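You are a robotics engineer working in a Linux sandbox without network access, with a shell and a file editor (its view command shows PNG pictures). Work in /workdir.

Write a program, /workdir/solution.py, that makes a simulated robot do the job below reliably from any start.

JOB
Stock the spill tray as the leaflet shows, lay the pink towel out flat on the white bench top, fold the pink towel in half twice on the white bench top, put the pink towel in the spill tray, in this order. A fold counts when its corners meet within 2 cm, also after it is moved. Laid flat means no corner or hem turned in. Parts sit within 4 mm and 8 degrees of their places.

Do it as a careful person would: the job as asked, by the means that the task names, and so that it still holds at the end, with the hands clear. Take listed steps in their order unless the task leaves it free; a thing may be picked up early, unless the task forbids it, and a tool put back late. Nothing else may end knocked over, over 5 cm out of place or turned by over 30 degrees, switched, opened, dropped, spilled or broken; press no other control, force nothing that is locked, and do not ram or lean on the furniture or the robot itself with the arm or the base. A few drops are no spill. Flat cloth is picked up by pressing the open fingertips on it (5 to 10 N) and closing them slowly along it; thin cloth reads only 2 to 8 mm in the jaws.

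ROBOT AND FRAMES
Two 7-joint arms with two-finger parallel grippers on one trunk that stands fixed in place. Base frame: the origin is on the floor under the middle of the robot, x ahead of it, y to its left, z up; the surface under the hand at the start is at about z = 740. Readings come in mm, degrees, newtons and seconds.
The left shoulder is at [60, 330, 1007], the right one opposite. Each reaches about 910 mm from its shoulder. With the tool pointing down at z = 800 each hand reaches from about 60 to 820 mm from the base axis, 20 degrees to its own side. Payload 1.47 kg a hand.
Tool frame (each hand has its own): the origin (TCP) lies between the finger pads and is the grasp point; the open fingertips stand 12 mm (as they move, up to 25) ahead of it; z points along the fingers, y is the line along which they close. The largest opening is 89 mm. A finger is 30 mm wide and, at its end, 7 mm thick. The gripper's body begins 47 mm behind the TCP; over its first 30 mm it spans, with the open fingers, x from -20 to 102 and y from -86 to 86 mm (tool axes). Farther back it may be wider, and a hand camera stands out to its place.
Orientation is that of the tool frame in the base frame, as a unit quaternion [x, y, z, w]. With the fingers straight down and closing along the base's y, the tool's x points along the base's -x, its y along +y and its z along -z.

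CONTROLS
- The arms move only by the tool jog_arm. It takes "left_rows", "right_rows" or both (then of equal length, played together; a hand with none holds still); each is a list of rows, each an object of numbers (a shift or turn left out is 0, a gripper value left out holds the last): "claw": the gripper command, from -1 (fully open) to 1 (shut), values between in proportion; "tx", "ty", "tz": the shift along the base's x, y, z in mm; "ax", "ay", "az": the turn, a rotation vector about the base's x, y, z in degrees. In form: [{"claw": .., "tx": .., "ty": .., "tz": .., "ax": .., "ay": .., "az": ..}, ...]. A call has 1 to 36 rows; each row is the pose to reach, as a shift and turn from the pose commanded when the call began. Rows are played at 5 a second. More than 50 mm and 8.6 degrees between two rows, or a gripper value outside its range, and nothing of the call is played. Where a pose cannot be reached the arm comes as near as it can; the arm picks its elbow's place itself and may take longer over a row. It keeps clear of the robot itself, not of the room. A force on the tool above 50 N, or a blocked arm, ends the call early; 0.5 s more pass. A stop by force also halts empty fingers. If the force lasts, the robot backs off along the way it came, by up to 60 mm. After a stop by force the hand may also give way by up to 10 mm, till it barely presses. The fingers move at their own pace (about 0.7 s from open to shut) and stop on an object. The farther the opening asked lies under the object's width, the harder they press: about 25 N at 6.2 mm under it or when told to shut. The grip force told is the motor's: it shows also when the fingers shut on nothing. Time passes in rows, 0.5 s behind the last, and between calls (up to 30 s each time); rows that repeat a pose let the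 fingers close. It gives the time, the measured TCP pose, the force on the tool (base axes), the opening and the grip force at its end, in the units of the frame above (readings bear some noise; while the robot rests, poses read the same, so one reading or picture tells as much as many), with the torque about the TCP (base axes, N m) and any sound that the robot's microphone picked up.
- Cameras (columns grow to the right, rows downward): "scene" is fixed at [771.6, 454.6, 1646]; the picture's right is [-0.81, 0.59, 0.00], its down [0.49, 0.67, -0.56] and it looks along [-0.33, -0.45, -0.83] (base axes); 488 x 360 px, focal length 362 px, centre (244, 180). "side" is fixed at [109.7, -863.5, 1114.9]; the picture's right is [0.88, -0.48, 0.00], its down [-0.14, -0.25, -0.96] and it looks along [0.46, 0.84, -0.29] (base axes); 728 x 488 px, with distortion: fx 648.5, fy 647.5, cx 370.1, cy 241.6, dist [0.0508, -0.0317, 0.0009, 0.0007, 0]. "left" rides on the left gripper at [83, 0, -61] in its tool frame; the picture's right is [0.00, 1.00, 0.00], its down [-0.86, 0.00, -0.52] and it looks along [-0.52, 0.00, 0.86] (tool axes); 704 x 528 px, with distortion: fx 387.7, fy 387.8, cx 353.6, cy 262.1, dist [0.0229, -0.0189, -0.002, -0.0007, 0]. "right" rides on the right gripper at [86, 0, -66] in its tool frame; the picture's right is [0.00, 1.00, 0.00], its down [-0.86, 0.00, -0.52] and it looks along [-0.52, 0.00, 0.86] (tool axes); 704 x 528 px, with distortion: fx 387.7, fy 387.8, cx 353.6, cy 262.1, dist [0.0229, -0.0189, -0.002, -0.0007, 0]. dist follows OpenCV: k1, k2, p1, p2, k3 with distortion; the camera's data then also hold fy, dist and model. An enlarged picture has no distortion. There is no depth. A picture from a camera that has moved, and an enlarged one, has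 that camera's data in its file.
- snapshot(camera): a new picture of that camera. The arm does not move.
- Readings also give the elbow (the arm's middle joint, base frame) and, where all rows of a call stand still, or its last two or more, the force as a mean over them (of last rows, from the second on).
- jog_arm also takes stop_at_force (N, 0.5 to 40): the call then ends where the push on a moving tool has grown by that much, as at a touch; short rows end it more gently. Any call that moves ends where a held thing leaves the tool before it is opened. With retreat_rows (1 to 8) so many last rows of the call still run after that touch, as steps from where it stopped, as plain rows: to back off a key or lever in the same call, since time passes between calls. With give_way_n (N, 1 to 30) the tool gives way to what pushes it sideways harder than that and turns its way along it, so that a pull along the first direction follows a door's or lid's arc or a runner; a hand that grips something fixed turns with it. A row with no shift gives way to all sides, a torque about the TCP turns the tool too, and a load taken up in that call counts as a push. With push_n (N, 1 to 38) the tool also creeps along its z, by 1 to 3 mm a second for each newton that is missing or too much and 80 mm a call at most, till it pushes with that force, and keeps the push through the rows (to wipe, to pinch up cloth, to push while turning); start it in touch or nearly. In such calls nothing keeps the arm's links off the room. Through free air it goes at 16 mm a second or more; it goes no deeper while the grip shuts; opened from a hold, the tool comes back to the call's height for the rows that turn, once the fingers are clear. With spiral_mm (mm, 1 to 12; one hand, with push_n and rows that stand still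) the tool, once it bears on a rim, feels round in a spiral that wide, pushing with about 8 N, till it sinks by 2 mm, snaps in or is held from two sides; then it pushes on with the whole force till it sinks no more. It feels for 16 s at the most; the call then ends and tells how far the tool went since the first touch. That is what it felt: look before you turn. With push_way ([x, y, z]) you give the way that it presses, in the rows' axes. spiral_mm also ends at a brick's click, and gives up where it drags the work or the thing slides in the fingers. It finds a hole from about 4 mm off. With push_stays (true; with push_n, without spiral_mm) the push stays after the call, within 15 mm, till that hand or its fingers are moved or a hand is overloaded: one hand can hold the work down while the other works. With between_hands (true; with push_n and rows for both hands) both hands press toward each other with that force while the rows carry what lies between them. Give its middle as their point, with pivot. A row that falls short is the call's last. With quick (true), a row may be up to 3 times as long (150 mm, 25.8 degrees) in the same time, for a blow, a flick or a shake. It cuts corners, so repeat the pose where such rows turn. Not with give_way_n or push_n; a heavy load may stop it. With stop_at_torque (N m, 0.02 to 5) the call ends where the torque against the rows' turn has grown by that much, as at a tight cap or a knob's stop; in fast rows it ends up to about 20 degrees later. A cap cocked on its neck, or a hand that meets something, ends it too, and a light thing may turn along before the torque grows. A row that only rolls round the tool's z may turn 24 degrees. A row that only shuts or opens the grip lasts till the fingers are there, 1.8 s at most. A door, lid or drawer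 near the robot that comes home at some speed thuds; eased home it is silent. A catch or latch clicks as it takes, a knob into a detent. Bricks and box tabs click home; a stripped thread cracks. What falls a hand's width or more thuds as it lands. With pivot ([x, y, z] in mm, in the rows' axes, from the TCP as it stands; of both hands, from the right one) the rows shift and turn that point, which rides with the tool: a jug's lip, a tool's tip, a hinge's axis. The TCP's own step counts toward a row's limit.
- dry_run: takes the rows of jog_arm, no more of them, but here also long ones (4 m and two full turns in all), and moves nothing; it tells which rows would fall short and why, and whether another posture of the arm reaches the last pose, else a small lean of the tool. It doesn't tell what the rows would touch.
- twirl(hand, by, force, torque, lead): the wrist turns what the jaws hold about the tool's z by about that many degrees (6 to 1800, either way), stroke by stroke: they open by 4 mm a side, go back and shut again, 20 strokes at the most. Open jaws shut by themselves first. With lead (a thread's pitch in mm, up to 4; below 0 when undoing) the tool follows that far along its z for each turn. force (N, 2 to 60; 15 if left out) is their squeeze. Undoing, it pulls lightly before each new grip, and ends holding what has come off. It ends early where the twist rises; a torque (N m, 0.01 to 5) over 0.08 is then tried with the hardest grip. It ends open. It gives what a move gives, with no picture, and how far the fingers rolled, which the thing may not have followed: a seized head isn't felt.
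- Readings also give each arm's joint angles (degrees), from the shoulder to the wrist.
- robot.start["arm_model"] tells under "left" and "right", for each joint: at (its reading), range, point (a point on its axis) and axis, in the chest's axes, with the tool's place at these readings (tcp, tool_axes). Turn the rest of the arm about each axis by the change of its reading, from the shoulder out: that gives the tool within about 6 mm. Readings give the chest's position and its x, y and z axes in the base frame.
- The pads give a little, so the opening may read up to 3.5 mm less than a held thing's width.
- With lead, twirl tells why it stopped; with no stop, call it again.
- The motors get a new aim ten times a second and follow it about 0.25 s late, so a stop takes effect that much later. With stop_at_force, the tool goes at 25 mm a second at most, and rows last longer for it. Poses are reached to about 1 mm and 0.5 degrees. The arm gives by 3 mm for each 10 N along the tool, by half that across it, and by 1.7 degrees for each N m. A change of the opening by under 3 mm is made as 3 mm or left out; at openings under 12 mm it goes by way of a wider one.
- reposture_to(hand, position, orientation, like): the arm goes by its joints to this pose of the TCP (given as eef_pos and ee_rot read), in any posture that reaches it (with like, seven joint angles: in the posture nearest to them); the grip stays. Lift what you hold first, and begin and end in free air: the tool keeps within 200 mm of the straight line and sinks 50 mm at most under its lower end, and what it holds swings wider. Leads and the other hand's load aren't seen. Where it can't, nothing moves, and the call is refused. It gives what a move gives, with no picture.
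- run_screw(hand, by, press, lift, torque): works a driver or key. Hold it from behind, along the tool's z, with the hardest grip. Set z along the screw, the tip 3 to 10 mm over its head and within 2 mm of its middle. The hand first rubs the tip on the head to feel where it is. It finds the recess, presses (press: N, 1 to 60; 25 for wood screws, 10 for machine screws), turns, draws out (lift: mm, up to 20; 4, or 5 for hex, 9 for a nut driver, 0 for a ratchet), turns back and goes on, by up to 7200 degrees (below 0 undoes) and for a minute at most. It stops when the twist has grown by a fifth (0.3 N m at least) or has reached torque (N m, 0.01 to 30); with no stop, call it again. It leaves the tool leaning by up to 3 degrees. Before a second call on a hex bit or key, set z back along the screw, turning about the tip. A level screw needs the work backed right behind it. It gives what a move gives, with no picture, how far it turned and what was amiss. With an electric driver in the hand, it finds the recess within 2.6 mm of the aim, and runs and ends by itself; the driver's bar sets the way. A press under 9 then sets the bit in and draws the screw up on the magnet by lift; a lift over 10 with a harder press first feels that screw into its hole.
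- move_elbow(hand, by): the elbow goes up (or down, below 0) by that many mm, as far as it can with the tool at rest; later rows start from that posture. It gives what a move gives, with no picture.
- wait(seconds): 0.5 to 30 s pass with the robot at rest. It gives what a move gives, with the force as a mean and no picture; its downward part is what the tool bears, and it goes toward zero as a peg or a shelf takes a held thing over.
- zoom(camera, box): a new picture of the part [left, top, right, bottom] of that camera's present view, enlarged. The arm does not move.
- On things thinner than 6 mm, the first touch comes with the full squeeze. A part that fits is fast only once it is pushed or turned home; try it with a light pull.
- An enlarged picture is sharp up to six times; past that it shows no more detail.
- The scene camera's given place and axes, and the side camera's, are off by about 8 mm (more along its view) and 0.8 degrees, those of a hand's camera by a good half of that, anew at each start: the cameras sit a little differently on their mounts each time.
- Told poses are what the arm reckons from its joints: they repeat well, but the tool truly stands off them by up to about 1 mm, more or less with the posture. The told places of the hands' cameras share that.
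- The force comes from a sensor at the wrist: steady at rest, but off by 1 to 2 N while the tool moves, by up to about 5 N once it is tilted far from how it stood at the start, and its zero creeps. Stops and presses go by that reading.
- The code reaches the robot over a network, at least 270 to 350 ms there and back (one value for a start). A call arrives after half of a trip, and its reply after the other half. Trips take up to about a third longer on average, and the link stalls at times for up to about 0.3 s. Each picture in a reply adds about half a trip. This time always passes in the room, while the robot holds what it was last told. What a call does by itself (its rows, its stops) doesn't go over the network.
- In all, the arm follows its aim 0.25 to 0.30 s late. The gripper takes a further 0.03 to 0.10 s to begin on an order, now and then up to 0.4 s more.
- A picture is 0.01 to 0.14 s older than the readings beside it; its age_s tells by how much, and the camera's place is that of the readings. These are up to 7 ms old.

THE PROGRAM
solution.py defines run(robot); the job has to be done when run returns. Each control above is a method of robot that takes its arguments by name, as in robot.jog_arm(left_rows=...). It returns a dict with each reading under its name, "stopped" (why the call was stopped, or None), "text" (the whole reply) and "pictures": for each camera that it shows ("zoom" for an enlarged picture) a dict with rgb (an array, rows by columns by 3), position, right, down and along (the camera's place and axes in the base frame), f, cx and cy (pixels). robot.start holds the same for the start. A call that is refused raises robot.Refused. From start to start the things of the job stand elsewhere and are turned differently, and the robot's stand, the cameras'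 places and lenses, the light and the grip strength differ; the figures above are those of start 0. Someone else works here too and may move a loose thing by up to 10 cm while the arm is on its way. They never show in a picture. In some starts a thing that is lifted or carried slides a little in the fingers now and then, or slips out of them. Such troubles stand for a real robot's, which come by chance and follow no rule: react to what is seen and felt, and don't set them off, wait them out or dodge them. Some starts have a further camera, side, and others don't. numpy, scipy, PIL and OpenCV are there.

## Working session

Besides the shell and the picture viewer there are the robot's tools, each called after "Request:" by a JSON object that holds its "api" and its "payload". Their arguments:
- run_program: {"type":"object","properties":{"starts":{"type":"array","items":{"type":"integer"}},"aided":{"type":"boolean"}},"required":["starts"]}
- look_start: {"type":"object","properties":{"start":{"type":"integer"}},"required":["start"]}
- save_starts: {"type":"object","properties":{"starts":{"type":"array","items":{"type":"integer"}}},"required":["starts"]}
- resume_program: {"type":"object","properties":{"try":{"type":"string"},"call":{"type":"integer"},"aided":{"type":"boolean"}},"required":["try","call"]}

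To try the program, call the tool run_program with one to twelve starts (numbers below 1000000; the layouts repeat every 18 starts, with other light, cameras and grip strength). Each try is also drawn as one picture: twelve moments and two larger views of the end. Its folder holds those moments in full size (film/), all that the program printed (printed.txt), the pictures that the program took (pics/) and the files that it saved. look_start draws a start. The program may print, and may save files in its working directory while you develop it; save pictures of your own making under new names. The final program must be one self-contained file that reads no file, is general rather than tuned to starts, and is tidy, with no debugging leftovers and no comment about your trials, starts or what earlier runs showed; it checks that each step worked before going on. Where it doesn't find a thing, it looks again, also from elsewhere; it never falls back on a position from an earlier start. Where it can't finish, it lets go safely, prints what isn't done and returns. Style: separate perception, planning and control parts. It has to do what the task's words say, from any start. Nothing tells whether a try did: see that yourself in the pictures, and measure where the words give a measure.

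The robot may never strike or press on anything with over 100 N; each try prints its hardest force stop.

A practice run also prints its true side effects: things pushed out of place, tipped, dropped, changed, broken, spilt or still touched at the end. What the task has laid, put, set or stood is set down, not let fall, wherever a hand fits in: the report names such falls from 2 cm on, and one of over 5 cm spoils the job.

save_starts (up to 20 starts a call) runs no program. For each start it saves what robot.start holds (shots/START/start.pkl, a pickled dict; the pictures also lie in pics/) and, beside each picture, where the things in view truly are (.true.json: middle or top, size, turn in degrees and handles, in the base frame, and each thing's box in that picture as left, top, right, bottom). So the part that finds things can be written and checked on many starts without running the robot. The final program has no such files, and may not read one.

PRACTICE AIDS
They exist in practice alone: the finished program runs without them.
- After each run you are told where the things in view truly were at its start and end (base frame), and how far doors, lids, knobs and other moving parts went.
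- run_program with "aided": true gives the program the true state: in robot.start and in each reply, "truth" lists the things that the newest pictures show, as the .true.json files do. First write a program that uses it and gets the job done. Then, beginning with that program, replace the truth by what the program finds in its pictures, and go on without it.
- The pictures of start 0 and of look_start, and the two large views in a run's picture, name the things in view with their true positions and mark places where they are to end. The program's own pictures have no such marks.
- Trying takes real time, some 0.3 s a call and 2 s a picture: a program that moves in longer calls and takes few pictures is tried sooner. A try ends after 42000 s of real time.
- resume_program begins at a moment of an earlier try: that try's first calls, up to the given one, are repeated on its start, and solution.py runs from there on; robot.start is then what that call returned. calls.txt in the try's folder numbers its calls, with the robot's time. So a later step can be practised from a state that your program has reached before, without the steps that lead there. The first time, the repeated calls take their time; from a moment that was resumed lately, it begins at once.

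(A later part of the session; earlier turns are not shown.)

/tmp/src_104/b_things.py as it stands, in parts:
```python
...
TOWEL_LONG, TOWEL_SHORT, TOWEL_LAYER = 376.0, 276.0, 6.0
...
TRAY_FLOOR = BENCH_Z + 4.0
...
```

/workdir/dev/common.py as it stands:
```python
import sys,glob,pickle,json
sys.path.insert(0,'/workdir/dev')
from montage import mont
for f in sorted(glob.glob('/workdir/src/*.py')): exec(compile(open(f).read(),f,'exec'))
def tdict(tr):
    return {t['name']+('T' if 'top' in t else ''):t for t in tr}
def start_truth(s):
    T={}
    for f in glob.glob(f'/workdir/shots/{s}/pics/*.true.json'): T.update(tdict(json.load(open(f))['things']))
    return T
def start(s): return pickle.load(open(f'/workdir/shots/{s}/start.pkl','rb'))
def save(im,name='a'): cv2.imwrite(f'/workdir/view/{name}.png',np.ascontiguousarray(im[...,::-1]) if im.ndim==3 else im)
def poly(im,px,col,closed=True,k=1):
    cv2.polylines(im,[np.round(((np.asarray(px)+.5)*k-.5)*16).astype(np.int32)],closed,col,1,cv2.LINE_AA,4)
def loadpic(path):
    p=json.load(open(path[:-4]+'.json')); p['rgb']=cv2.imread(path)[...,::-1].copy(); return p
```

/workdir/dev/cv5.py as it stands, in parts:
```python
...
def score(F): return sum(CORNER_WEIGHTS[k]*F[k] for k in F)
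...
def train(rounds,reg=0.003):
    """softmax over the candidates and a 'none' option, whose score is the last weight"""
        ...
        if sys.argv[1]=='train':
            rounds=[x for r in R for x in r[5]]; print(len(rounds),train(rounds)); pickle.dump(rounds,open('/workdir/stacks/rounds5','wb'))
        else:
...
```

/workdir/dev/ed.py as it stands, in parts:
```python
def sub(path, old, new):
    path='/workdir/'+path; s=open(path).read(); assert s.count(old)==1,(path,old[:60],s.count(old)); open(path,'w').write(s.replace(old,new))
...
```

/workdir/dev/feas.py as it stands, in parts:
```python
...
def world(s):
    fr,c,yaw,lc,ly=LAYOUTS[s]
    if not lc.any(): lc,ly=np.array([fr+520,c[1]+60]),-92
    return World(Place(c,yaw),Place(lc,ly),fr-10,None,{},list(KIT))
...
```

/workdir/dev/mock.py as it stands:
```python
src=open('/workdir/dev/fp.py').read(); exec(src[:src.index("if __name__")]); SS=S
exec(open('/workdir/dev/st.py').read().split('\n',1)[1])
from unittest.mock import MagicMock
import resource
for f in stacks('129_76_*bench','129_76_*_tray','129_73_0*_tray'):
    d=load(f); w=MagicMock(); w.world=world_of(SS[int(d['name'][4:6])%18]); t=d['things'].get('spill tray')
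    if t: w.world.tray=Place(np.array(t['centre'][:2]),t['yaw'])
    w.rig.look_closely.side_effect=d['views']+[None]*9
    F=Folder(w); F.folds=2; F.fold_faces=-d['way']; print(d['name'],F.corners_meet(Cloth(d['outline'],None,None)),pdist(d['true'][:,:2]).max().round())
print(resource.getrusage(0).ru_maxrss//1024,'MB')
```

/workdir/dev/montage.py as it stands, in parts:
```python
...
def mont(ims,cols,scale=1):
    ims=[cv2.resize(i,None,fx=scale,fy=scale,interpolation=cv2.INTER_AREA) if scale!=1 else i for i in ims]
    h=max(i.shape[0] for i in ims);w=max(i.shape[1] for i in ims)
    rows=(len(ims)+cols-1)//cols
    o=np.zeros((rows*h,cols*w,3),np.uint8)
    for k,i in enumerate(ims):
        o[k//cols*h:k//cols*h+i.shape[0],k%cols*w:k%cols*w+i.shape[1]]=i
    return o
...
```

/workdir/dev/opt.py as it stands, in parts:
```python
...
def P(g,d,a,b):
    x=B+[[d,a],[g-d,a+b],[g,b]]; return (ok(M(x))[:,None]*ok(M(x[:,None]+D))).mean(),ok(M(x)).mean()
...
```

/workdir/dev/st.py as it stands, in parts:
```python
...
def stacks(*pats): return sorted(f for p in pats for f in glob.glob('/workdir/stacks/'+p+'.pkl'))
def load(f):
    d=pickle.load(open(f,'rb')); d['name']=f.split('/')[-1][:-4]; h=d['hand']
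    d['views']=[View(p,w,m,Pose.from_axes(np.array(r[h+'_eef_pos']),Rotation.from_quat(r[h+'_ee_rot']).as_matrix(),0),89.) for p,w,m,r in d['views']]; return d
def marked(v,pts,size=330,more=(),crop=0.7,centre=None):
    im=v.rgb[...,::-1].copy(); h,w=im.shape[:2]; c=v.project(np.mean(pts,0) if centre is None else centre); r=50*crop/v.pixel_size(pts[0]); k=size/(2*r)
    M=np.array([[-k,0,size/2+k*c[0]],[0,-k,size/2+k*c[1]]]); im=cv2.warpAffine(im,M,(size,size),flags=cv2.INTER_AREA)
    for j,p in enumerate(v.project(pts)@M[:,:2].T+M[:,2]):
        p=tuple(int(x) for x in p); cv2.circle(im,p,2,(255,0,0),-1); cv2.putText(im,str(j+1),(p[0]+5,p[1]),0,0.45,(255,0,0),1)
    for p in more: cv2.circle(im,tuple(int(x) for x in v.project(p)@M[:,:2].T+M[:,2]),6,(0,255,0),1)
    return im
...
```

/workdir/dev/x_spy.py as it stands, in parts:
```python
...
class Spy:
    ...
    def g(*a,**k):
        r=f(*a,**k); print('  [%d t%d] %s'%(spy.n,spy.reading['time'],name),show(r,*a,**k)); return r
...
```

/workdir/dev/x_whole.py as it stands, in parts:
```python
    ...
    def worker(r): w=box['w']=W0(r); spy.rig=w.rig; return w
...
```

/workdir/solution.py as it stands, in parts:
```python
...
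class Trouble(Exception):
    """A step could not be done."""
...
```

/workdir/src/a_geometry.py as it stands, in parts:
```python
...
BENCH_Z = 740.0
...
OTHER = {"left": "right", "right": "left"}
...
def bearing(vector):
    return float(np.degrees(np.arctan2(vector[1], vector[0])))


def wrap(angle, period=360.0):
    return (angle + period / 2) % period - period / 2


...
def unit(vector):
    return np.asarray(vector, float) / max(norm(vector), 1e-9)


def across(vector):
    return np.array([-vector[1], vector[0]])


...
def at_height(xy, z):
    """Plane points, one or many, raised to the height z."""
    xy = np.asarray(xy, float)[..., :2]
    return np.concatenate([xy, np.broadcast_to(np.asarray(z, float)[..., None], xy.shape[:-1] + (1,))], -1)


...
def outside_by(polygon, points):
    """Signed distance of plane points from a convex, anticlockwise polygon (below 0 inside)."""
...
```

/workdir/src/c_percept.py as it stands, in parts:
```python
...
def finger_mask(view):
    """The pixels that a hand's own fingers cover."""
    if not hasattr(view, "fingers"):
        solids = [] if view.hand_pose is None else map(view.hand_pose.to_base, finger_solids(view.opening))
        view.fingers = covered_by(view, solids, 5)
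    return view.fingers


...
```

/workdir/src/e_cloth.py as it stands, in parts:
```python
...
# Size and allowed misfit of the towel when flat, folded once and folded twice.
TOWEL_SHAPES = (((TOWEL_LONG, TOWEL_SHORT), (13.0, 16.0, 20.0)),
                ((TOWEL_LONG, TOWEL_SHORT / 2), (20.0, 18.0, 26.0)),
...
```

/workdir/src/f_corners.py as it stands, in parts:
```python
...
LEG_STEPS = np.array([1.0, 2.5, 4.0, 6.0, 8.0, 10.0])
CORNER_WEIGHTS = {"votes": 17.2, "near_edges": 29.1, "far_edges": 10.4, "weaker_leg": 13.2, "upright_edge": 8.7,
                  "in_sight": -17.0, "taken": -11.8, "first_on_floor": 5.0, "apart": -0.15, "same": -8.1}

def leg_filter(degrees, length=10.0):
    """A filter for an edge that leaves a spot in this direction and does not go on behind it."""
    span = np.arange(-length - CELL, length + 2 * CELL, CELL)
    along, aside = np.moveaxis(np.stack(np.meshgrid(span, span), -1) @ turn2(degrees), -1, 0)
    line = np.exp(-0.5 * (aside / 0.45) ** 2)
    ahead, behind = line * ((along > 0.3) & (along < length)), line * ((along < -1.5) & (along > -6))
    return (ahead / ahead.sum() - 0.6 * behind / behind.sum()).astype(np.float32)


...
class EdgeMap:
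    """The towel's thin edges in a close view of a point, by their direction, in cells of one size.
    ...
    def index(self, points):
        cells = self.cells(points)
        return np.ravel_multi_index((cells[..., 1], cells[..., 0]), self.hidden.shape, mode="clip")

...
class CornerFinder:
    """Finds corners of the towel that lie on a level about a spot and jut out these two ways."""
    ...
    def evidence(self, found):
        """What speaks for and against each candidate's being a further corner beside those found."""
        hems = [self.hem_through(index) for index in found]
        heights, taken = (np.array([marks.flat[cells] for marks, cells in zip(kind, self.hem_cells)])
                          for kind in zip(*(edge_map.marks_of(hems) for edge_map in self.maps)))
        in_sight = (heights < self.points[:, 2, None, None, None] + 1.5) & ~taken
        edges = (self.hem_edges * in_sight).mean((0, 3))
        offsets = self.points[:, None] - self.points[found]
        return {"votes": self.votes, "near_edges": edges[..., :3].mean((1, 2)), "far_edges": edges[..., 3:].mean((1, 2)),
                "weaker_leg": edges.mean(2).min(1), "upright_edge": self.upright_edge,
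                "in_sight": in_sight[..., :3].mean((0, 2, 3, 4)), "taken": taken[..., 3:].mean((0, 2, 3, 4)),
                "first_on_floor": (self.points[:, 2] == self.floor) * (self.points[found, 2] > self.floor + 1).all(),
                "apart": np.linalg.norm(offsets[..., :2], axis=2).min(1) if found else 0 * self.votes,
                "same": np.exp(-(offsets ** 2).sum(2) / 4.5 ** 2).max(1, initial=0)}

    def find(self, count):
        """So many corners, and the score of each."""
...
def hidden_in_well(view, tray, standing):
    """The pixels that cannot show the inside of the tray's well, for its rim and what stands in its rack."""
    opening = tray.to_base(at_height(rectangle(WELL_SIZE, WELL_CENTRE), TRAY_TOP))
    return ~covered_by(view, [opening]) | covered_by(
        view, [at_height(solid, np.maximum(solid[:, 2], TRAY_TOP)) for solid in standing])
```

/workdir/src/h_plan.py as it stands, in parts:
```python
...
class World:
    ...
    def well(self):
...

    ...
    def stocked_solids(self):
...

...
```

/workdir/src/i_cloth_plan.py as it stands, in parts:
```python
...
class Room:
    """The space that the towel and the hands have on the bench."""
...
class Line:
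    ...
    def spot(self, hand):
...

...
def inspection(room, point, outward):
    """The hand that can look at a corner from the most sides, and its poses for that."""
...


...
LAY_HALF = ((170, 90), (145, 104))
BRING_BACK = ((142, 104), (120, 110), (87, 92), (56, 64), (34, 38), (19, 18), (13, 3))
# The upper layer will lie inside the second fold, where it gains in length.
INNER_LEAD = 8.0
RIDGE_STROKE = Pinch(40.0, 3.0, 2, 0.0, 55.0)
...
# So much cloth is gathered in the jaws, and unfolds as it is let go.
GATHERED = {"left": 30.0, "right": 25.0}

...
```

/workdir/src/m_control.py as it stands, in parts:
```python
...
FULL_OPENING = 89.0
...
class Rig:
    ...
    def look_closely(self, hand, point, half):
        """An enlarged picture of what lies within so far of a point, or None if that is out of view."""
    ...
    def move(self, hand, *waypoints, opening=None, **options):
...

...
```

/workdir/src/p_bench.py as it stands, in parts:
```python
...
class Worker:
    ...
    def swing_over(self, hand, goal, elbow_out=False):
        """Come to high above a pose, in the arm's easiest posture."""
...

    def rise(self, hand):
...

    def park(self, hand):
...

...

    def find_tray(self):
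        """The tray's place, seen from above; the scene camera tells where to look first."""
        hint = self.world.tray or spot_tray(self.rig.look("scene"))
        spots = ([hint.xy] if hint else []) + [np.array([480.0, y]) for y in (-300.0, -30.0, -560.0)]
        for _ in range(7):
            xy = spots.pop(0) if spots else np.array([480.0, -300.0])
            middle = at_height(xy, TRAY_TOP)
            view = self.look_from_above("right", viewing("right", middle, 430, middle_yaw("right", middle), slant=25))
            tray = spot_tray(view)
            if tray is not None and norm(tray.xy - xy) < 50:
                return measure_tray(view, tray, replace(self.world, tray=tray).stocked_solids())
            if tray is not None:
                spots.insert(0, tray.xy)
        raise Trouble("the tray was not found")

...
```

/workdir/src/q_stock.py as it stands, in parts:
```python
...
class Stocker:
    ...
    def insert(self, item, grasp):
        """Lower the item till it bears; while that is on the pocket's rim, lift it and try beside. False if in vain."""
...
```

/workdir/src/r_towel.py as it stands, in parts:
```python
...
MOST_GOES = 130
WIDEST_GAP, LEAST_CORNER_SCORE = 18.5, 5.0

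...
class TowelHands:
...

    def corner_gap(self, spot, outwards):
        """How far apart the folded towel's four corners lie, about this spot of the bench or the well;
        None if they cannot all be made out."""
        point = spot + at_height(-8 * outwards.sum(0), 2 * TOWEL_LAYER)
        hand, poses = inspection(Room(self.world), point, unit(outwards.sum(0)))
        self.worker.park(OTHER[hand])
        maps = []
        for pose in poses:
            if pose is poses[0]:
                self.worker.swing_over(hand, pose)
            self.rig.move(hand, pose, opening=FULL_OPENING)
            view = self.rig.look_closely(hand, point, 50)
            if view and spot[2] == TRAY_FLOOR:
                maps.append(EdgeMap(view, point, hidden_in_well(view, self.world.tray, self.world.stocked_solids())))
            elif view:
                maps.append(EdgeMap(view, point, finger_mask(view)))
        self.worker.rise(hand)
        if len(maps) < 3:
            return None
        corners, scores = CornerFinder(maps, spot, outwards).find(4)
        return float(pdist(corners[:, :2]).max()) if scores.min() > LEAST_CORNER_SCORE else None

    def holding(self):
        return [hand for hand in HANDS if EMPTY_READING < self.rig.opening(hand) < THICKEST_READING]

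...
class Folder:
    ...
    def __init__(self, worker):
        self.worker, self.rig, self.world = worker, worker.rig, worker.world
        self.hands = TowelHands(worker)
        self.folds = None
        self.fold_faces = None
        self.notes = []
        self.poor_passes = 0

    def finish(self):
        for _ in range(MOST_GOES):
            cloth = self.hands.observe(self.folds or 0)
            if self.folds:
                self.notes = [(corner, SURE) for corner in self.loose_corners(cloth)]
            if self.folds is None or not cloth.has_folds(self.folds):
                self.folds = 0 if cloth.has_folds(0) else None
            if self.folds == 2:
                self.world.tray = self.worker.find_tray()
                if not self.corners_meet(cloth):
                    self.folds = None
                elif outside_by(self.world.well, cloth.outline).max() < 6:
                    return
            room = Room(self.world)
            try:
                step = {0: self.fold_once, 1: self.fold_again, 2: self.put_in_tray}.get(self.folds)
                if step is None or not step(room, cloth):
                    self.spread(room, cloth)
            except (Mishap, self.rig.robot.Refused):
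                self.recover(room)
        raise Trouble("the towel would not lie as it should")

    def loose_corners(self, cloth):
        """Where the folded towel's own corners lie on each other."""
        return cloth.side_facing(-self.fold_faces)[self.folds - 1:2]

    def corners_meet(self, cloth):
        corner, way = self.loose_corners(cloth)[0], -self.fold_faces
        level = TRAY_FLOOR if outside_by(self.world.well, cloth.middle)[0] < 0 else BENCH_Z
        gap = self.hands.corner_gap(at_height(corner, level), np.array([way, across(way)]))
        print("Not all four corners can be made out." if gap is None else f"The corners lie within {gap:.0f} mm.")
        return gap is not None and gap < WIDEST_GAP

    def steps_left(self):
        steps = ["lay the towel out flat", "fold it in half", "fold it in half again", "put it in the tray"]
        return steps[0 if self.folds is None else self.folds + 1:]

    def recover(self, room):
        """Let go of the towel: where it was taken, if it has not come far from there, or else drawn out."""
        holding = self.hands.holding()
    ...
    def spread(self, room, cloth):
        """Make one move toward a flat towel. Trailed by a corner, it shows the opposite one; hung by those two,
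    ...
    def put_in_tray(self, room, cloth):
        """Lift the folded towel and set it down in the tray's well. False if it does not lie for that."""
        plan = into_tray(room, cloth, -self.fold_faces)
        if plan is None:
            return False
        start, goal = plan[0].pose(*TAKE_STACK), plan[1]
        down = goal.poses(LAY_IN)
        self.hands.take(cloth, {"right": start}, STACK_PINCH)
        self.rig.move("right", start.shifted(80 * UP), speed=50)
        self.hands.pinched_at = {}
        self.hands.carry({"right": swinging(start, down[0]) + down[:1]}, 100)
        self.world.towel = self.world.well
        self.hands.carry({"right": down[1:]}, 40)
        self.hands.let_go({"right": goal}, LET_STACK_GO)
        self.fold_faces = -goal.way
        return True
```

```bash
cd /workdir && export OMP_NUM_THREADS=1 OPENBLAS_NUM_THREADS=1 && python3 - <<'E'
exec(open('/workdir/dev/st.py').read())
ims=[]
for f in stacks('132_94_04*','132_84_02*','132_85_02*','132_87_06*','132_101_02*'):
    d=load(f); way=d['way']; side=across(way); mid=at_height(d['xy'],756); print(d['name'])
    ang=[(wrap(bearing(v.position-mid)-bearing(way+side)),np.degrees(np.arcsin(unit(v.position-mid)[2]))) for v in d['views']]
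    ims.append([marked(d['views'][int(np.argmin([abs(a-s)+abs(b-e) for a,b in ang]))],d['true'],300,crop=1.0,centre=mid-at_height(8*(way+side),0)) for s,e in((42,62),(30,42),(-30,42))])
cv2.imwrite('/workdir/view/a.png',mont([i[k] for k in range(3) for i in ims],5))
E
```

```text
132_101_02_tray
132_84_02_tray
132_85_02_tray
132_87_06_tray
132_94_04_tray
```

View /workdir/view/a.png

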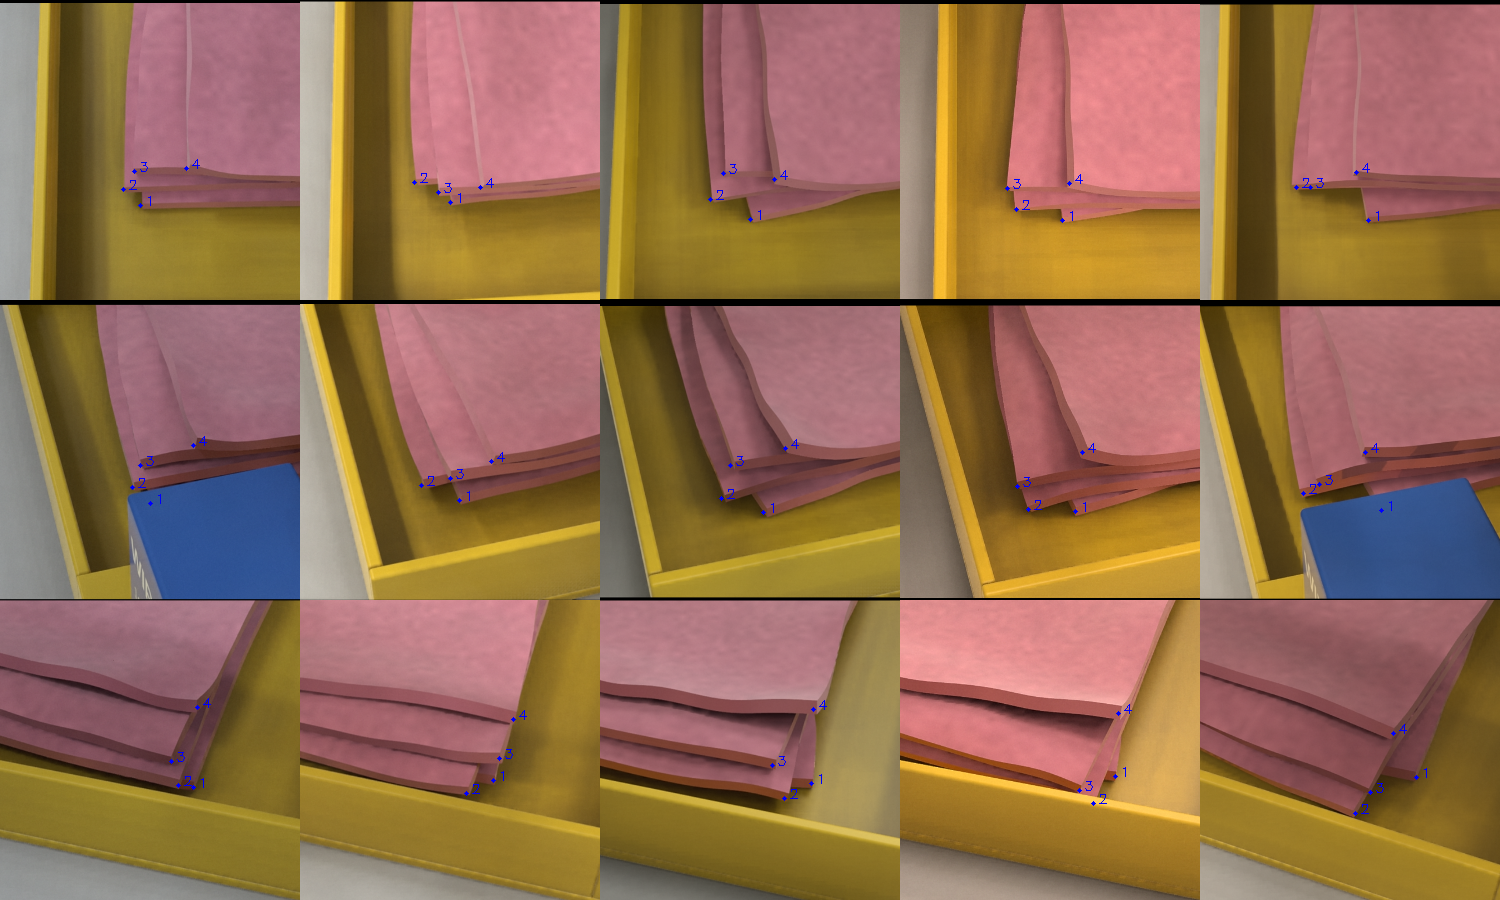

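```bash
cd /workdir && export OMP_NUM_THREADS=1 OPENBLAS_NUM_THREADS=1 && sed -i "s/print(len(rounds),train(rounds));/print(len(rounds),train(rounds)); print('\\\\n'.join(r[0] for r in R if 'tray' in r[0] and r[6][:-1].min()<12));/" dev/cv5.py && python3 dev/cv5.py train '*tray*' '*bench'; python3 - <<'E' 2>/dev/null
import sys; sys.argv=['','132_*']
exec(open('/workdir/dev/opt.py').read().split('print(P(0')[0]); print([(p,np.round(P(*p),2).tolist()) for p in((8,2,3,0),(8,2,3,-2),(9,3,2,0),(9,3,2,-2))])
E
```

```text
 recall 0.948 |err| 0.77 under>3 2 over>3 3 of 123, 1.4s
609 ({'votes': 8.86, 'near_edges': 34.0, 'far_edges': 4.7, 'weaker_leg': 16.98, 'upright_edge': 17.42, 'in_sight': -20.42, 'taken': -1.29, 'first_on_floor': 4.06, 'apart': -0.07, 'same': -14.59, 'none': 13.75}, np.float64(0.2849286810019337), np.float64(0.9261083743842364))
72_10_tray2 v8 D42 B36 A22 C11 b-1 M 23/22
72_14_tray v8 C48 B41 D23 d4 B3 M 33/31
73_09_tray v8 C46 A29 D21 B8 d3 M 23/24
73_10_tray2 v8 D41 A25 C13 _0 _-1 M 16/11
73_15_tray2 v8 D37 A23 B5 d4 _-0 M 30/31
73_19_tray v8 C44 D40 A25 B9 d4 M 30/29
75_20_tray2 v8 D48 A41 C27 b4 C-1 M 17/15
79_04_tray v7 D50 B38 _5 d2 b2 M 34/187 nocand A
79_05_tray2 v7 D49 B34 _4 _3 b3 M 54/187 nocand A
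79_09_tray v7 D44 B37 C16 _6 d3 M 50/33
79_10_tray2 v8 D47 B33 C10 _8 b1 M 53/25
80_12_tray v6 B49 D34 C25 A11 _1 M 14/13
80_13_tray2 v6 D36 C27 B19 A6 c-0 M 11/12
80_17_tray v6 B45 D29 A22 C7 _4 M 27/27
80_18_tray2 v6 C47 A32 D21 B8 B2 M 21/18
81_04_tray v7 C49 B30 D23 _5 c4 M 50/30
81_05_tray2 v6 C51 D40 B24 d5 d2 M 16/16
83_10_tray2 v7 C47 B43 D27 _6 d3 M 21/21
84_04_tray v9 B45 D34 A25 C11 D-1 M 21/20
85_05_tray v9 D45 B39 C31 A8 d4 M 16/16
88_02_tray v6 A46 D38 B31 C5 d3 M 17/17
89_02_tray v8 C48 A36 D29 B8 d2 M 19/19
89_04_tray v8 C43 B31 d19 A6 _6 M 23/23
89_06_tray v8 A46 C41 D18 B7 _5 M 25/25
94_02_tray v7 D46 C38 B37 _6 _3 M 21/20
96_02_tray v7 D43 B38 C22 b5 a2 M 10/13
[((8, 2, 3, 0), [0.55, 0.89]), ((8, 2, 3, -2), [0.56, 0.89]), ((9, 3, 2, 0), [0.54, 0.91]), ((9, 3, 2, -2), [0.56, 0.91])]
```

```bash
cd /workdir && export OMP_NUM_THREADS=1 OPENBLAS_NUM_THREADS=1 && cat > dev/sel2.py <<'E'
exec(open('/workdir/dev/cv5.py').read())
R=pickle.load(open('/workdir/stacks/rounds5','rb'))
def rep(W,R,name):
    sc=[sum(W[k]*F[k] for k in F) for F,g in R]; none=[i for i,(F,g) in enumerate(R) if not g.any()]
    f=np.array([sc[i].max() for i in none]); t=np.array([sc[i-1][R[i-1][1]].max() for i in none])
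    print(name,len(f),'false pct 50,80,90,97',np.percentile(f,[50,80,90,97]),'true lost',[round(float((t<x).mean()),2) for x in np.percentile(f,[50,80,90,97])])
rep(CORNER_WEIGHTS,R,'old'); W0=dict(CORNER_WEIGHTS)
R=[({k:v[o] for k,v in F.items()},g[o]) for F,g in R for o in [np.flatnonzero(g|(score(F)>np.percentile(score(F),60)))]]
for name,fn in dict(base=lambda F:{},sq=lambda F:{'sq':np.sqrt(F['in_sight'])},ratio=lambda F:{'ratio':F['near_edges']/(F['in_sight']+.1)},sqw=lambda F:{'sqw':np.sqrt(F['weaker_leg'])},up=lambda F:{'upv':F['upright_edge']*np.sqrt(F['in_sight'])},all=lambda F:{'sq':np.sqrt(F['in_sight']),'sqn':np.sqrt(F['near_edges']),'sqw':np.sqrt(F['weaker_leg'])}).items():
    Q=[({**F,**fn(F)},g) for F,g in R]; CORNER_WEIGHTS.update({k:0 for k in Q[0][0] if k not in W0}); W,l,a=train(Q); rep(W,Q,name+' %.3f %.3f'%(l,a)); print(list(W.values()))
E
python3 dev/sel2.py
```

```text
old 120 false pct 50,80,90,97 [3.  5.6 7.1 9.5] true lost [0.16, 0.25, 0.28, 0.4]
base 0.282 0.929 120 false pct 50,80,90,97 [ 9.3 11.2 12.2 12.8] true lost [0.1, 0.16, 0.19, 0.23]
[7.9, 36.83, 3.87, 19.07, 16.78, -22.45, -0.61, 3.87, -0.07, -15.21, 13.52]
sq 0.277 0.933 120 false pct 50,80,90,97 [ 8.2 10.2 10.8 12. ] true lost [0.1, 0.16, 0.17, 0.22]
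[7.65, 38.12, 0.2, 22.55, 16.62, -32.91, -2.32, 3.85, -0.08, -14.73, 6.68, 12.54]
ratio 0.264 0.941 120 false pct 50,80,90,97 [ 6.8  8.7  9.7 10.8] true lost [0.1, 0.13, 0.19, 0.22]
[7.04, 26.13, -5.31, 19.55, 16.24, -23.1, -3.66, 3.55, -0.1, -14.51, 9.35, 11.27]
sqw 0.272 0.934 120 false pct 50,80,90,97 [ 9.1 11.  11.8 13. ] true lost [0.09, 0.14, 0.17, 0.23]
[5.88, 37.21, 4.49, 6.06, 17.38, -28.75, -0.55, 3.73, -0.07, -15.29, 12.5, 13.38]
up 0.280 0.928 120 false pct 50,80,90,97 [ 8.7 10.7 11.3 12.2] true lost [0.1, 0.17, 0.18, 0.23]
[8.41, 37.89, 3.01, 21.74, 15.63, -25.95, -1.25, 3.88, -0.08, -15.33, 4.62, 12.9]
all 0.263 0.936 120 false pct 50,80,90,97 [ 7.6  9.3 10.3 11.6] true lost [0.08, 0.13, 0.18, 0.22]
[5.54, 28.69, -0.16, 9.94, 16.8, -29.05, -2.48, 3.61, -0.09, -14.57, -6.02, 16.66, 7.73, 11.9]
```

```bash
cd /workdir && python3 - <<'E'
import sys; sys.path.insert(0,'dev')
from ed import *
p='src/f_corners.py'
s=open(p).read(); a=s.index('CORNER_WEIGHTS = '); b=s.index('\n\n\ndef leg_filter')
open(p,'w').write(s[:a]+'''CORNER_WEIGHTS = {"votes": 7.9, "near_edges": 36.8, "far_edges": 4.0, "weaker_leg": 19.1, "upright_edge": 16.8,
                  "in_sight": -22.3, "first_on_floor": 3.9, "apart": -0.07, "same": -15.3}
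LEAST_CORNER_SCORE = 11.7'''+s[b:])
sub(p,''', "taken": taken[..., 3:].mean((0, 2, 3, 4)),''',',')
p='src/r_towel.py'
sub(p,'WIDEST_GAP, LEAST_CORNER_SCORE = 18.5, 5.0','WIDEST_GAP = 18.6')
s=open(p).read(); a=s.index('    def corner_gap('); b=s.index('    def holding(')
s=s[:a]+'''    def see_corners(self, spot, outwards):
        """Those of the folded towel's corners that can be made out about this spot of the bench or the well."""
        point = spot + at_height(-8 * outwards.sum(0), 2 * TOWEL_LAYER)
        hand, poses = inspection(Room(self.world), point, unit(outwards.sum(0)))
        maps = [EdgeMap(view, point, finger_mask(view) if spot[2] == BENCH_Z else
                        hidden_in_well(view, self.world.tray, self.world.stocked_solids()))
                for view in self.worker.close_views(hand, poses, point)]
        if len(maps) < 2:
            return np.zeros((0, 3))
        corners, scores = CornerFinder(maps, spot, outwards).find(4)
        return corners[scores > LEAST_CORNER_SCORE]

'''+s[b:]
a=s.index('    def corners_meet('); b=s.index('    def steps_left(')
s=s[:a]+'''    def corners_meet(self, cloth):
        """Whether the folded towel's corners lie together. On the bench the upper layers may hide the lower corners;
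        in the tray all four have to be seen, unless it has been laid there many times."""
        corner, way = self.loose_corners(cloth)[0], -self.fold_faces
        level, least = BENCH_Z, 2
        if outside_by(self.world.well, cloth.middle)[0] < 0:
            level, least = TRAY_FLOOR, 4 if self.times_in_tray < 5 else 3
        corners = self.hands.see_corners(at_height(corner, level), np.array([way, across(way)]))
        gap = pdist(corners[:, :2]).max(initial=0.0)
        print(f"{'On the bench' if level == BENCH_Z else 'In the tray'}: {len(corners)} corners seen, within {gap:.1f} mm.")
        return len(corners) >= least and gap < WIDEST_GAP

'''+s[b:]
open(p,'w').write(s)
sub(p,'''        self.poor_passes = 0

''','''        self.poor_passes = 0
        self.times_in_tray = 0

''')
sub(p,'''        self.fold_faces = -goal.way
''','''        self.fold_faces, self.times_in_tray = -goal.way, self.times_in_tray + 1
''')
sub('src/p_bench.py','''    def find_tray(self):''','''    def close_views(self, hand, poses, point):
        """Enlarged pictures of a point from these poses."""
        views = []
        self.park(OTHER[hand])
        if poses:
            self.swing_over(hand, poses[0])
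        for pose in poses:
            self.rig.move(hand, pose, opening=FULL_OPENING)
            views.append(self.rig.look_closely(hand, point, 50))
        self.rise(hand)
        return [view for view in views if view is not None]

    def find_tray(self):''')
p='src/i_cloth_plan.py'
sub(p,'{"left": 30.0, "right": 25.0}','{"left": 21.0, "right": 16.0}')
sub(p,'INNER_LEAD = 8.0','INNER_LEAD = 10.5')
sub(p,'(56, 64), (34, 38), (19, 18), (13, 3))','(55, 64), (32, 38), (17, 18), (11, 3))')
E
for s in 97 74; do echo == $s; awk '/STOCKED wipe/{f=1} f' runs/132_start$s/log.txt | grep -E "observe|take|stretch|shake|recover|LOST|PLAN" | sed -E 's/ t[0-9]+\]/]/; s/sides \[[^]]*\]//; s/ d01.*//; s/ REL.*//; s/observe //; s/  +/ /g' | tr -d "'" | if [ $s = 97 ]; then tail -32; else head -36; fi | cut -c1-110; done
```

```text
== 97
 [621] shake_out 
 [624] f0 cover 0.32 mid [456 242] ang 6 mis [181 29 12] dbt 2.7 | open 0.31 top 791 z[11, 34, 38, 0]
 [629] take {left: 0@97} {l: 7.7}
 [635] shake_out 
 [638] f0 cover 0.38 mid [439 258] ang 0 mis [240 56 27] dbt 3.7 | open 0.38 top 786 z[0, 0, 0, 0]
 [646] take {left: 3@21, right: 1@47} {l: 3.5, r: 8.3}
 [661] stretch (span, 353, side, -1.0)
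 [671] f0 cover 0.80 mid [461 207] ang -11 mis [121 12 45] dbt 2.0 | open 0.77 top 777 z[4, 0, 3, 7]
 [681] take FAILED {left: 0@18, right: 1@17} {left: array([588., 343., 874.]), right: array([517., -3., 874.])
 [687] recover 
 [689] f0 cover 0.79 mid [465 210] ang -9 mis [95 14 46] dbt 0.0 | open 0.78 top 772 z[4, 0, 2, 7]
 [697] take {left: 0@17, right: 1@16} {l: 4.8, r: 3.8}
 [700] stretch (span, 332, side, 1.0)
 [710] f0 cover 1.00 mid [493 213] ang 0 mis [15 13 11] dbt 0.0 | open 0.99 top 754 z[5, 1, 0, 7]
 [718] take {left: 0@18, right: 1@21} {l: 6.1, r: 3.2}
 [721] stretch (span, 334, side, 1.0)
 [731] f0 cover 0.99 mid [493 214] ang 0 mis [15 12 15] dbt 0.0 | open 0.99 top 754 z[4, 2, 0, 6]
 [739] take {left: 0@17, right: 1@20} {l: 4.8, r: 4.5}
 [742] stretch (span, 331, side, 1.0)
 [752] f0 cover 1.00 mid [495 208] ang 0 mis [14 13 12] dbt 0.0 | open 0.99 top 754 z[4, 3, 0, 6]
 [757] take {left: 2@17} {l: 4.8}
 [763] shake_out 
 [766] f0 cover 0.42 mid [494 224] ang 5 mis [259 43 90] dbt 1.3 | open 0.41 top 789 z[0, 8, 7, 0]
 [774] take {left: 2@23, right: 0@16} {l: 6.1, r: 6.1}
 [789] stretch (span, 442, side, 1.0)
 [801] f0 cover 0.41 mid [399 205] ang 0 mis [230 35 130] dbt 4.0 | open 0.39 top 776 z[15, 0, 4, 2]
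 [809] take {left: 2@25, right: 0@13} {l: 5.1, r: 3.8}
 [824] stretch (span, 442, side, -1.0)
 [836] f0 cover 0.43 mid [444 207] ang -1 mis [272 134 6] dbt 3.5 | open 0.42 top 770 z[19, 4, 3, 2]
 [844] take {left: 1@19, right: 0@9} {l: 3.5, r: 4.5}
 [845] carry LOST {l: (0.0, array([ 488., 269., 1095.]), array([ 470., 264., 1160.])), r: (4.5, array([ 442., 
 [853] recover 
== 74
 [288] f0 cover 0.32 mid [409 32] ang -9 mis [212 59 5] dbt 2.8 | open 0.32 top 800 z[0, 0, 0, 57]
 [293] take {left: 2@15} {l: 6.5}
 [299] shake_out 
 [302] f0 cover 0.32 mid [434 250] ang 0 mis [221 52 29] dbt 0.8 | open 0.32 top 790 z[0, 22, 22, 0]
 [307] take {left: 2@5} {l: 4.3}
 [313] shake_out 
 [316] f0 cover 0.38 mid [424 179] ang -5 mis [273 67 1] dbt 0.3 | open 0.38 top 776 z[0, 21, 17, 0]
 [324] take {left: 2@8, right: 1@8} {l: 3.6, r: 6.7}
 [326] stretch (span, 245, side, -1.0)
 [336] f0 cover 0.91 mid [469 100] ang -87 mis [47 11 28] dbt 0.6 | open 0.88 top 773 z[0, 4, 7, 0]
 [344] take {left: 3@14, right: 1@17} {l: 7.9, r: 4.1}
 [357] stretch (span, 424, side, -1.0)
 [369] f0 cover 0.59 mid [389 220] ang -10 mis [247 40 29] dbt 0.0 | open 0.57 top 767 z[5, 15, 1, 0]
 [379] recover 
 [381] f0 cover 0.59 mid [389 220] ang -10 mis [248 40 28] dbt 0.0 | open 0.57 top 767 z[5, 15, 1, 0]
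 [391] recover 
 [393] f0 cover 0.59 mid [389 220] ang -11 mis [246 39 28] dbt 0.0 | open 0.57 top 767 z[5, 15, 1, 0]
 [401] take {left: 2@19, right: 1@14} {l: 6.0, r: 4.1}
 [403] stretch (span, 243, side, 1.0)
 [413] f0 cover 1.01 mid [413 109] ang 88 mis [4 6 7] dbt 0.0 | open 1.00 top 750 z[0, 3, 1, 2]
 [413] fold_once NO PLAN
 [419] take {right: 3@12} {r: 4.1}
 [424] shake_out 
 [428] f0 cover 0.51 mid [439 174] ang 24 mis [243 132 18] dbt 1.7 | open 0.51 top 776 z[7, 12, 0, 0]
 [436] take {left: 2@20, right: 1@12} {l: 4.3, r: 4.3}
 [441] stretch (span, 233, side, -1.0)
 [451] f0 cover 0.94 mid [474 97] ang 84 mis [34 27 6] dbt 0.0 | open 0.93 top 770 z[4, 4, 0, 0]
 [459] take {left: 3@17, right: 2@16} {l: 5.5, r: 4.8}
 [463] stretch (span, 335, side, -1.0)
 [473] f0 cover 1.02 mid [446 219] ang -1 mis [5 9 9] dbt 0.0 | open 0.99 top 748 z[4, 5, 4, 0]
 [481] take {left: 3@17, right: 2@15} {l: 4.1, r: 6.0}
 [485] stretch (span, 343, side, -1.0)
 [503] f1 cover 0.50 mid [424 202] ang 5 mis [7 8 6] dbt 0.0 | open 0.52 top 756 
 [511] take {left: 1@121, right: 2@32} {l: 6.7, r: 11.3}
 [526] f2 cover 0.25 mid [426 135] ang 5 mis [8 3 2] dbt 0.0 | open 0.26 top 768 
 [562] take {right: 0@57} {r: 16.1}
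```

```bash
cd /workdir && export OMP_NUM_THREADS=1 OPENBLAS_NUM_THREADS=1 && python3 - <<'E'
import sys; sys.path.insert(0,'dev')
from ed import *
p='src/r_towel.py'
s=open(p).read(); a=s.index('            room = Room(self.world)\n            try:'); b=s.index('    def loose_corners(')
open(p,'w').write(s[:a]+'''            self.take_step(Room(self.world), cloth)
        raise Trouble("the towel would not lie as it should")

    def take_step(self, room, cloth):
        """The step that is due; if that cannot be done or keeps going wrong, the towel is spread anew."""
        step = {0: self.fold_once, 1: self.fold_again, 2: self.put_in_tray}.get(self.folds)
        try:
            if step is None or self.mishaps > 4 or not step(room, cloth):
                self.folds = None
                self.spread(room, cloth)
            self.mishaps = 0
        except (Mishap, self.rig.robot.Refused):
            self.mishaps += 1
            self.recover(room)

'''+s[b:])
sub(p,'''        self.poor_passes = 0
        self.times_in_tray = 0
''','''        self.poor_passes = self.mishaps = self.times_in_tray = 0
''')
sub('src/e_cloth.py','(13.0, 16.0, 20.0)','(16.0, 16.0, 20.0)')
E
dev/build.sh; python3 dev/mock.py | tail -5; cat > dev/lint.py <<'E'
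import ast,re,collections,builtins
s=open('/workdir/solution.py').read(); t=ast.parse(s); use=collections.Counter()
for n in ast.walk(t):
    if isinstance(n,ast.Name) and isinstance(n.ctx,ast.Load): use[n.id]+=1
    if isinstance(n,ast.Attribute) and isinstance(n.ctx,ast.Load): use[n.attr]+=1
defs=set()
for n in ast.walk(t):
    if isinstance(n,(ast.FunctionDef,ast.ClassDef)): defs.add(n.name)
    if isinstance(n,ast.Name) and isinstance(n.ctx,ast.Store): defs.add(n.id)
    if isinstance(n,ast.Attribute) and isinstance(n.ctx,ast.Store): defs.add(n.attr)
    if isinstance(n,ast.alias): defs.add(n.asname or n.name)
    if isinstance(n,ast.arg): defs.add(n.arg)
    if isinstance(n,ast.FunctionDef):
        L={m.id for m in ast.walk(n) if isinstance(m,ast.Name) and isinstance(m.ctx,ast.Load)}
        for a in [a.arg for a in n.args.args]+[m.id for m in ast.walk(n) if isinstance(m,ast.Name) and isinstance(m.ctx,ast.Store)]:
            if a not in L and a not in('_','self'): print('unused local',n.name,a)
print('unused',[d for d in defs if not use[d]]); print('undefined',{n.id for n in ast.walk(t) if isinstance(n,ast.Name)}-defs-set(dir(builtins)))
top=[n.name for n in t.body if hasattr(n,'name')]+[m.id for n in t.body if isinstance(n,ast.Assign) for x in n.targets for m in ast.walk(x) if isinstance(m,ast.Name)]; print('twice',[k for k,v in collections.Counter(top).items() if v>1])
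for i,l in enumerate(s.splitlines()):
    if len(l)>124: print(i+1,len(l),l.strip()[:60])
print([s[:m.start()].count('\n') for m in re.finditer(r'[^\n]\n\n?# ====+\n# [A-Z]|\n\n\n\n',s)])
E
python3 dev/lint.py; sed -n '/^def block/,/^class Grasp/p;/^def upright_holds/,/^def grasps/p;/^def pocket_pose/,$p' src/h_plan.py
```

```text
2926 solution.py
On the bench: 0 corners seen, within 0.0 mm.
129_76_06_bench False 31.0
On the bench: 0 corners seen, within 0.0 mm.
129_76_09_bench False 26.0
142 MB
unused ['__init__', '_']
undefined {'trouble'}
twice []
714 126 patch = [[at_height(side + aside * across(unit(side)), heigh
914 126 roundness = np.linalg.norm(self.outline - self.outline[index
1505 125 for hand, spot, turn, lean in itertools.product(HANDS, axis[
1738 129 if room.fits(hold.paths([hanging(room, 420.0)]), SHUT) and a
1789 126 return [[drawn_in(hand, leaning_out(hand, Pose(np.array(stop
2878 125 self.world.towel = hull_of(np.vstack([rectangle((90, 90), go
[14, 608, 1165, 1987]
def block(xs, ys, zs, spacing=15.0):
    axes = [np.linspace(low, high, int(np.ceil(abs(high - low) / spacing)) + 1) for low, high in (xs, ys, zs)]
    return np.stack(np.meshgrid(*axes), -1).reshape(-1, 3)


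def hand_points(opening):
    """Points that fill a hand, in its tool frame."""
    half = opening / 2
    parts = [block((-20, 20), (-half - 42, half + 42), (-77, -47)), block((60, 104), (-24, 24), (-85, -47)),
             block((-65, 65), (-65, 65), (-300, -90), 33.0)]
    for side in (-1, 1):
        parts.append(block((-15, 15), (side * half, side * (half + 11)), (-20, fingertip_lead(opening))))
        parts.append(block((-15, 15), (side * half, side * (half + 26)), (-47, -25)))
    return np.vstack(parts)


def in_reach(hand, pose):
    fingers = pose.axes[:, 2]
    to_shoulder = SHOULDER[hand] - (pose.pos - WRIST_BEHIND_TCP * fingers)
    along = to_shoulder @ fingers
    span = np.hypot(along, norm(to_shoulder - along * fingers) - WRIST_OFFSET)
    return ARM_SPAN[0] < span < ARM_SPAN[1]


def middle_yaw(hand, xy):
    """The yaw at which the wrist has the most play."""
    return bearing(np.asarray(xy)[:2] - SHOULDER[hand][:2]) + SIDE[hand] * 172.0


def wound(hand, xy, yaw):
    """This yaw as the wrist would count it at that place."""
    return middle_yaw(hand, xy) + wrap(yaw - middle_yaw(hand, xy))


def can_take(hand, pose):
    """Whether the pose is in reach, with the wrist neither wound to its stop nor against the trunk."""
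    wrist = pose.to_base([0, 0, -WRIST_BEHIND_TCP])
    return (in_reach(hand, pose) and abs(pose.yaw - middle_yaw(hand, pose.pos)) < 152.0
            and (wrist[0] > TRUNK_FRONT or wrist[2] > TRUNK_TOP))


def route(hand, start, goal, world, opening, load=None, but=()):
    """Waypoints from one pose to another: up, across at the lowest clear height, and down.

    A load is kept high enough to slide in the fingers, over the bench, and round tall things if that is not far.
    """
    relief = Relief(world.solids(but))
    shares = np.linspace(0, 1, 41)
    turned = [start.toward(goal, share).axes for share in shares]
    offsets = np.array([hand_points(opening) @ axes.T for axes in turned])
    if load is not None:
        offsets = np.hstack([offsets, [load @ axes.T - ROOM_TO_SLIDE * UP for axes in turned]])
    way = (goal.pos - start.pos)[:2]
    best = (np.inf, None)
    for aside in (0,) if load is None else (0, 50, -50, 100, -100, 160, -160, 220, -220):
        via = start.toward(goal, 0.5).shifted(aside * across(unit(way)))
        track = np.array([np.interp(shares, [0, 0.5, 1], [start.pos[k], via.pos[k], goal.pos[k]]) for k in (0, 1)]).T
        z = relief.lift(offsets + at_height(track, 0.0)[:, None])
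        cost = 5 * z + np.hypot(norm(way), 2 * aside)
        if cost < best[0] and (aside == 0 or in_reach(hand, via.at_z(z)) and via.pos[0] > world.front_x + 50):
            best = (cost, [pose.at_z(max(z, pose.pos[2])) for pose in (start, via, goal)])
    return [drawn_in(hand, pose) for pose in best[1]] + [goal]


def drawn_in(hand, pose):
    """The pose, moved level toward the shoulder until the arm reaches it."""
    way = unit((SHOULDER[hand] - pose.pos)[:2])
    for shift in np.arange(0.0, 400.0, 5.0):
        if in_reach(hand, pose.shifted(shift * way)):
            return pose.shifted(shift * way)
    return pose


def viewing(hand, point, height, yaw, aside=0.0, slant=17.0):
    """A pose whose camera is that high over the point and has it in the clear part of its picture."""
    forward = heading(yaw)
    eye = np.asarray(point)[:2] - height * np.tan(np.radians(slant)) * forward + aside * across(forward)
    pos = at_height(eye + CAMERA_IN_TOOL[0] * forward, point[2] + height + CAMERA_IN_TOOL[2])
    return drawn_in(hand, Pose(pos, wound(hand, pos, yaw)))


def aiming(hand, pos, point, twist=0.0, slant=17.0):
    """A pose at pos that leans toward a far point, to have it in the clear part of its picture."""
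    way = np.asarray(point) - pos
    lean = max(np.degrees(np.arctan2(norm(way[:2]) + 60.0, 60.0 - way[2])) - slant, 0.0)
    return drawn_in(hand, Pose(np.array(pos, float), wound(hand, pos, bearing(way) + twist), lean * unit(way[:2])))


# ======================================================================================
# Planning: moving the items
# ======================================================================================

LOOK_BACK = 115.0
LEANS = (0, 10, -10, 18, -18, 26, -26, 34, 42)


@dataclass(frozen=True)
class Grasp:
def upright_holds(item, frame, leans):
    """Place, yaw, lean, width and cost of each way to hold an upright item."""
    if item.is_round:
        sides = [(yaw, item.size[0]) for yaw in np.arange(0.0, 360.0, 15.0)]
    else:
        sides = [(frame.yaw + 90 * k, item.size[(k + 1) % 2]) for k in range(4)]
    return [(frame.to_base((item.grip_height + abs(lean) / 4) * UP), yaw, lean * heading(yaw), width,
             abs(lean) + 10 * (lean < 0)) for (yaw, width), lean in itertools.product(sides, leans)]


def lying_holds(item, frame):
    """The same for a lying item: from its top end at a slant, to stand it up, or else from above, to turn it;
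    where the arm does not reach that far, leaning across it."""
    level = frame.to_base(item_solid(item))[:, 2].min()
    width = item.size[-1 if abs(frame.axes[2, 0]) > 0.7 else 0]
    ways = [(0.62, 0, -52, 0), (0.62, 0, -44, 10)]
    ways += [(share, turn, lean, 100 + abs(lean + 30) / 3 + 50 * abs(share - 0.5))
             for share in (0.15, 0.3, 0.5, 0.66) for turn in (0, 180) for lean in (0, -15, -30, 25)]
    spots = [frame.to_base(way[0] * item.height * UP) for way in ways]
    holds = [(at_height(spot, max(spot[2], level + 30)), frame.yaw + turn, lean * heading(frame.yaw + turn), width, cost)
             for spot, (_, turn, lean, cost) in zip(spots, ways)]
    for share, yaw, way in itertools.product((0.5, 0.3), (frame.yaw, frame.yaw + 180), (50, 90, 130, -50, -90, -130)):
        spot = frame.to_base(share * item.height * UP)
        lean = 20 * heading(yaw + way) / abs(heading(way)[1])
        fingers = Pose(spot, yaw, lean).axes[:, 2]
        holds.append((spot + (level + 34 - spot[2]) / fingers[2] * fingers, yaw, lean, width, 150 + norm(lean) - share))
    return holds


def grasps(world, hand, item, frame, for_pocket=False, count=None):
def pocket_pose(world, item):
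    """The right hand's pose with the item seated: fingers across the rack, camera where it has most room."""
    pos = world.pocket(item).to_base(item.grip_height * UP)
    obstacles = Obstacles(world.solids(but=[item], towel=False, tray=False))
    options = []
    for turn in (180.0, 0.0):
        pose = Pose(pos, wound("right", pos, world.tray.yaw + turn))
        if can_take("right", pose):
            options.append((obstacles.gap(pose.to_base(hand_points(item.size[-1] + 16))), pose))
    if not options:
        raise Trouble(f"the pocket of the {item.name} is out of reach")
    return max(options, key=lambda option: min(option[0], 7.0))[1]


def righting(grasp):
    """The turn that sets the held item upright; None if the hand cannot lean that far."""
    turn = turn_onto(grasp.pose.carrying(grasp.held).axes[:, 2], UP)
    return turn if (turn @ grasp.pose.axes)[2, 2] < -0.62 else None


def is_handy(world, item, frame):
    """Whether an upright item can be taken for its pocket, or a lying one to be set upright."""
    if frame.is_upright:
        return bool(grasps(world, "right", item, frame, for_pocket=True))
    options = [grasp for hand in HANDS for grasp in grasps(world, hand, item, frame, count=2)]
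    return any(righting(grasp) is not None and grasp.cost < 45 for grasp in options)


def relay_pose(world, item, grasp):
    """The pose that sets the held item down: upright if the hand can do that, or else as it is in a better place,
    or else where it was."""
    axes, turn = grasp.pose.carrying(grasp.held).axes, righting(grasp)
    upright = [] if turn is None else setting_down(world, item, grasp, turn @ axes)
    return next(itertools.chain(upright, setting_down(world, item, grasp, axes)), grasp.pose)


def setting_down(world, item, grasp, axes):
    """Poses that set the held item down free on the bench, tilted as these axes are, where it is handy; best first."""
    stands = axes[2, 2] > 0.9
    others = [hull_of(solid[:, :2]) for solid in world.solids(but=[item], tray=False) + [tray_solid(world.tray)]]
    spots = LevelMap((world.front_x + 70, -420), (720, 400), 20.0 if stands else 30.0).points.reshape(-1, 2)
    room = np.min([outside_by(outline, spots) for outline in others], 0) - (item.radius if stands else item.height / 2)
    way = np.linalg.norm(spots - grasp.pose.pos[:2], axis=1)
    obstacles = Obstacles(world.solids(but=[item], towel=False))
    points = hand_points(grasp.opening)
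    for index in np.argsort(way / 12 - np.minimum(room, 75)):
        xy = spots[index]
        taker = "right" if in_reach("right", Pose(at_height(xy + 12 * unit(xy), 940.0), 0.0)) else "left"
        if room[index] < 15 or stands and taker == "left":
            continue
        first = 0.0 if stands else bearing(SHOULDER[taker][:2] - xy) - bearing(axes[:, 2])
        for turn in first + np.array([0, -30, 30, -60, 60, -90, 90, -125, 125, 180]):
            goal = resting(item, xy, turn3(turn * UP) @ axes)
            pose = grasp.pose_for(goal, middle_yaw(grasp.hand, xy))
            if (can_take(grasp.hand, pose) and in_reach(grasp.hand, pose.shifted(100 * UP))
                    and pose.to_base(points)[:, 2].min() > BENCH_Z + 2
                    and obstacles.gap([pose.shifted(z * UP).to_base(points) for z in (0, 50, 100)]) > 12
                    and is_handy(world, item, goal)):
                yield pose
                break


def dragging(world, item, frame):
    """A hand, its pose with the shut fingertips on top of a lying item, and the shift that draws the item
    into the open; or None."""
    obstacles = Obstacles(world.solids(but=[item], towel=False))
    solid = frame.to_base(item_solid(item))
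    axis = frame.to_base(np.linspace(0, item.height, 5)[:, None] * UP)
    points = hand_points(0.0)
    options = []
    for shift in (at_height(50 * heading(way), 0.0) for way in frame.yaw + np.arange(0, 360, 45)):
        gaps = [obstacles.gap(axis + share * shift) for share in (0, 0.3, 0.6, 1)]
        if min(gaps) < gaps[0] - 4:
            continue
        for hand, spot, turn, lean in itertools.product(HANDS, axis[1:4], range(0, 360, 90), [(0, 0), *circle(50, count=8)]):
            pose = Pose(at_height(spot, solid[:, 2].max() + 4), wound(hand, spot, frame.yaw + turn), np.array(lean, float))
            pose = pose.shifted(-fingertip_lead(0) * pose.axes[:, 2])
            path = [pose.shifted(90 * UP), pose, pose.shifted(shift), pose.shifted(shift + 90 * UP)]
            if all(can_take(hand, stop) for stop in path) and obstacles.gap([stop.to_base(points) for stop in path]) > 4:
                options.append((gaps[-1] - norm(lean) / 5, hand, pose, shift))
                break
    return max(options, key=lambda option: option[0])[1:] if options else None
```

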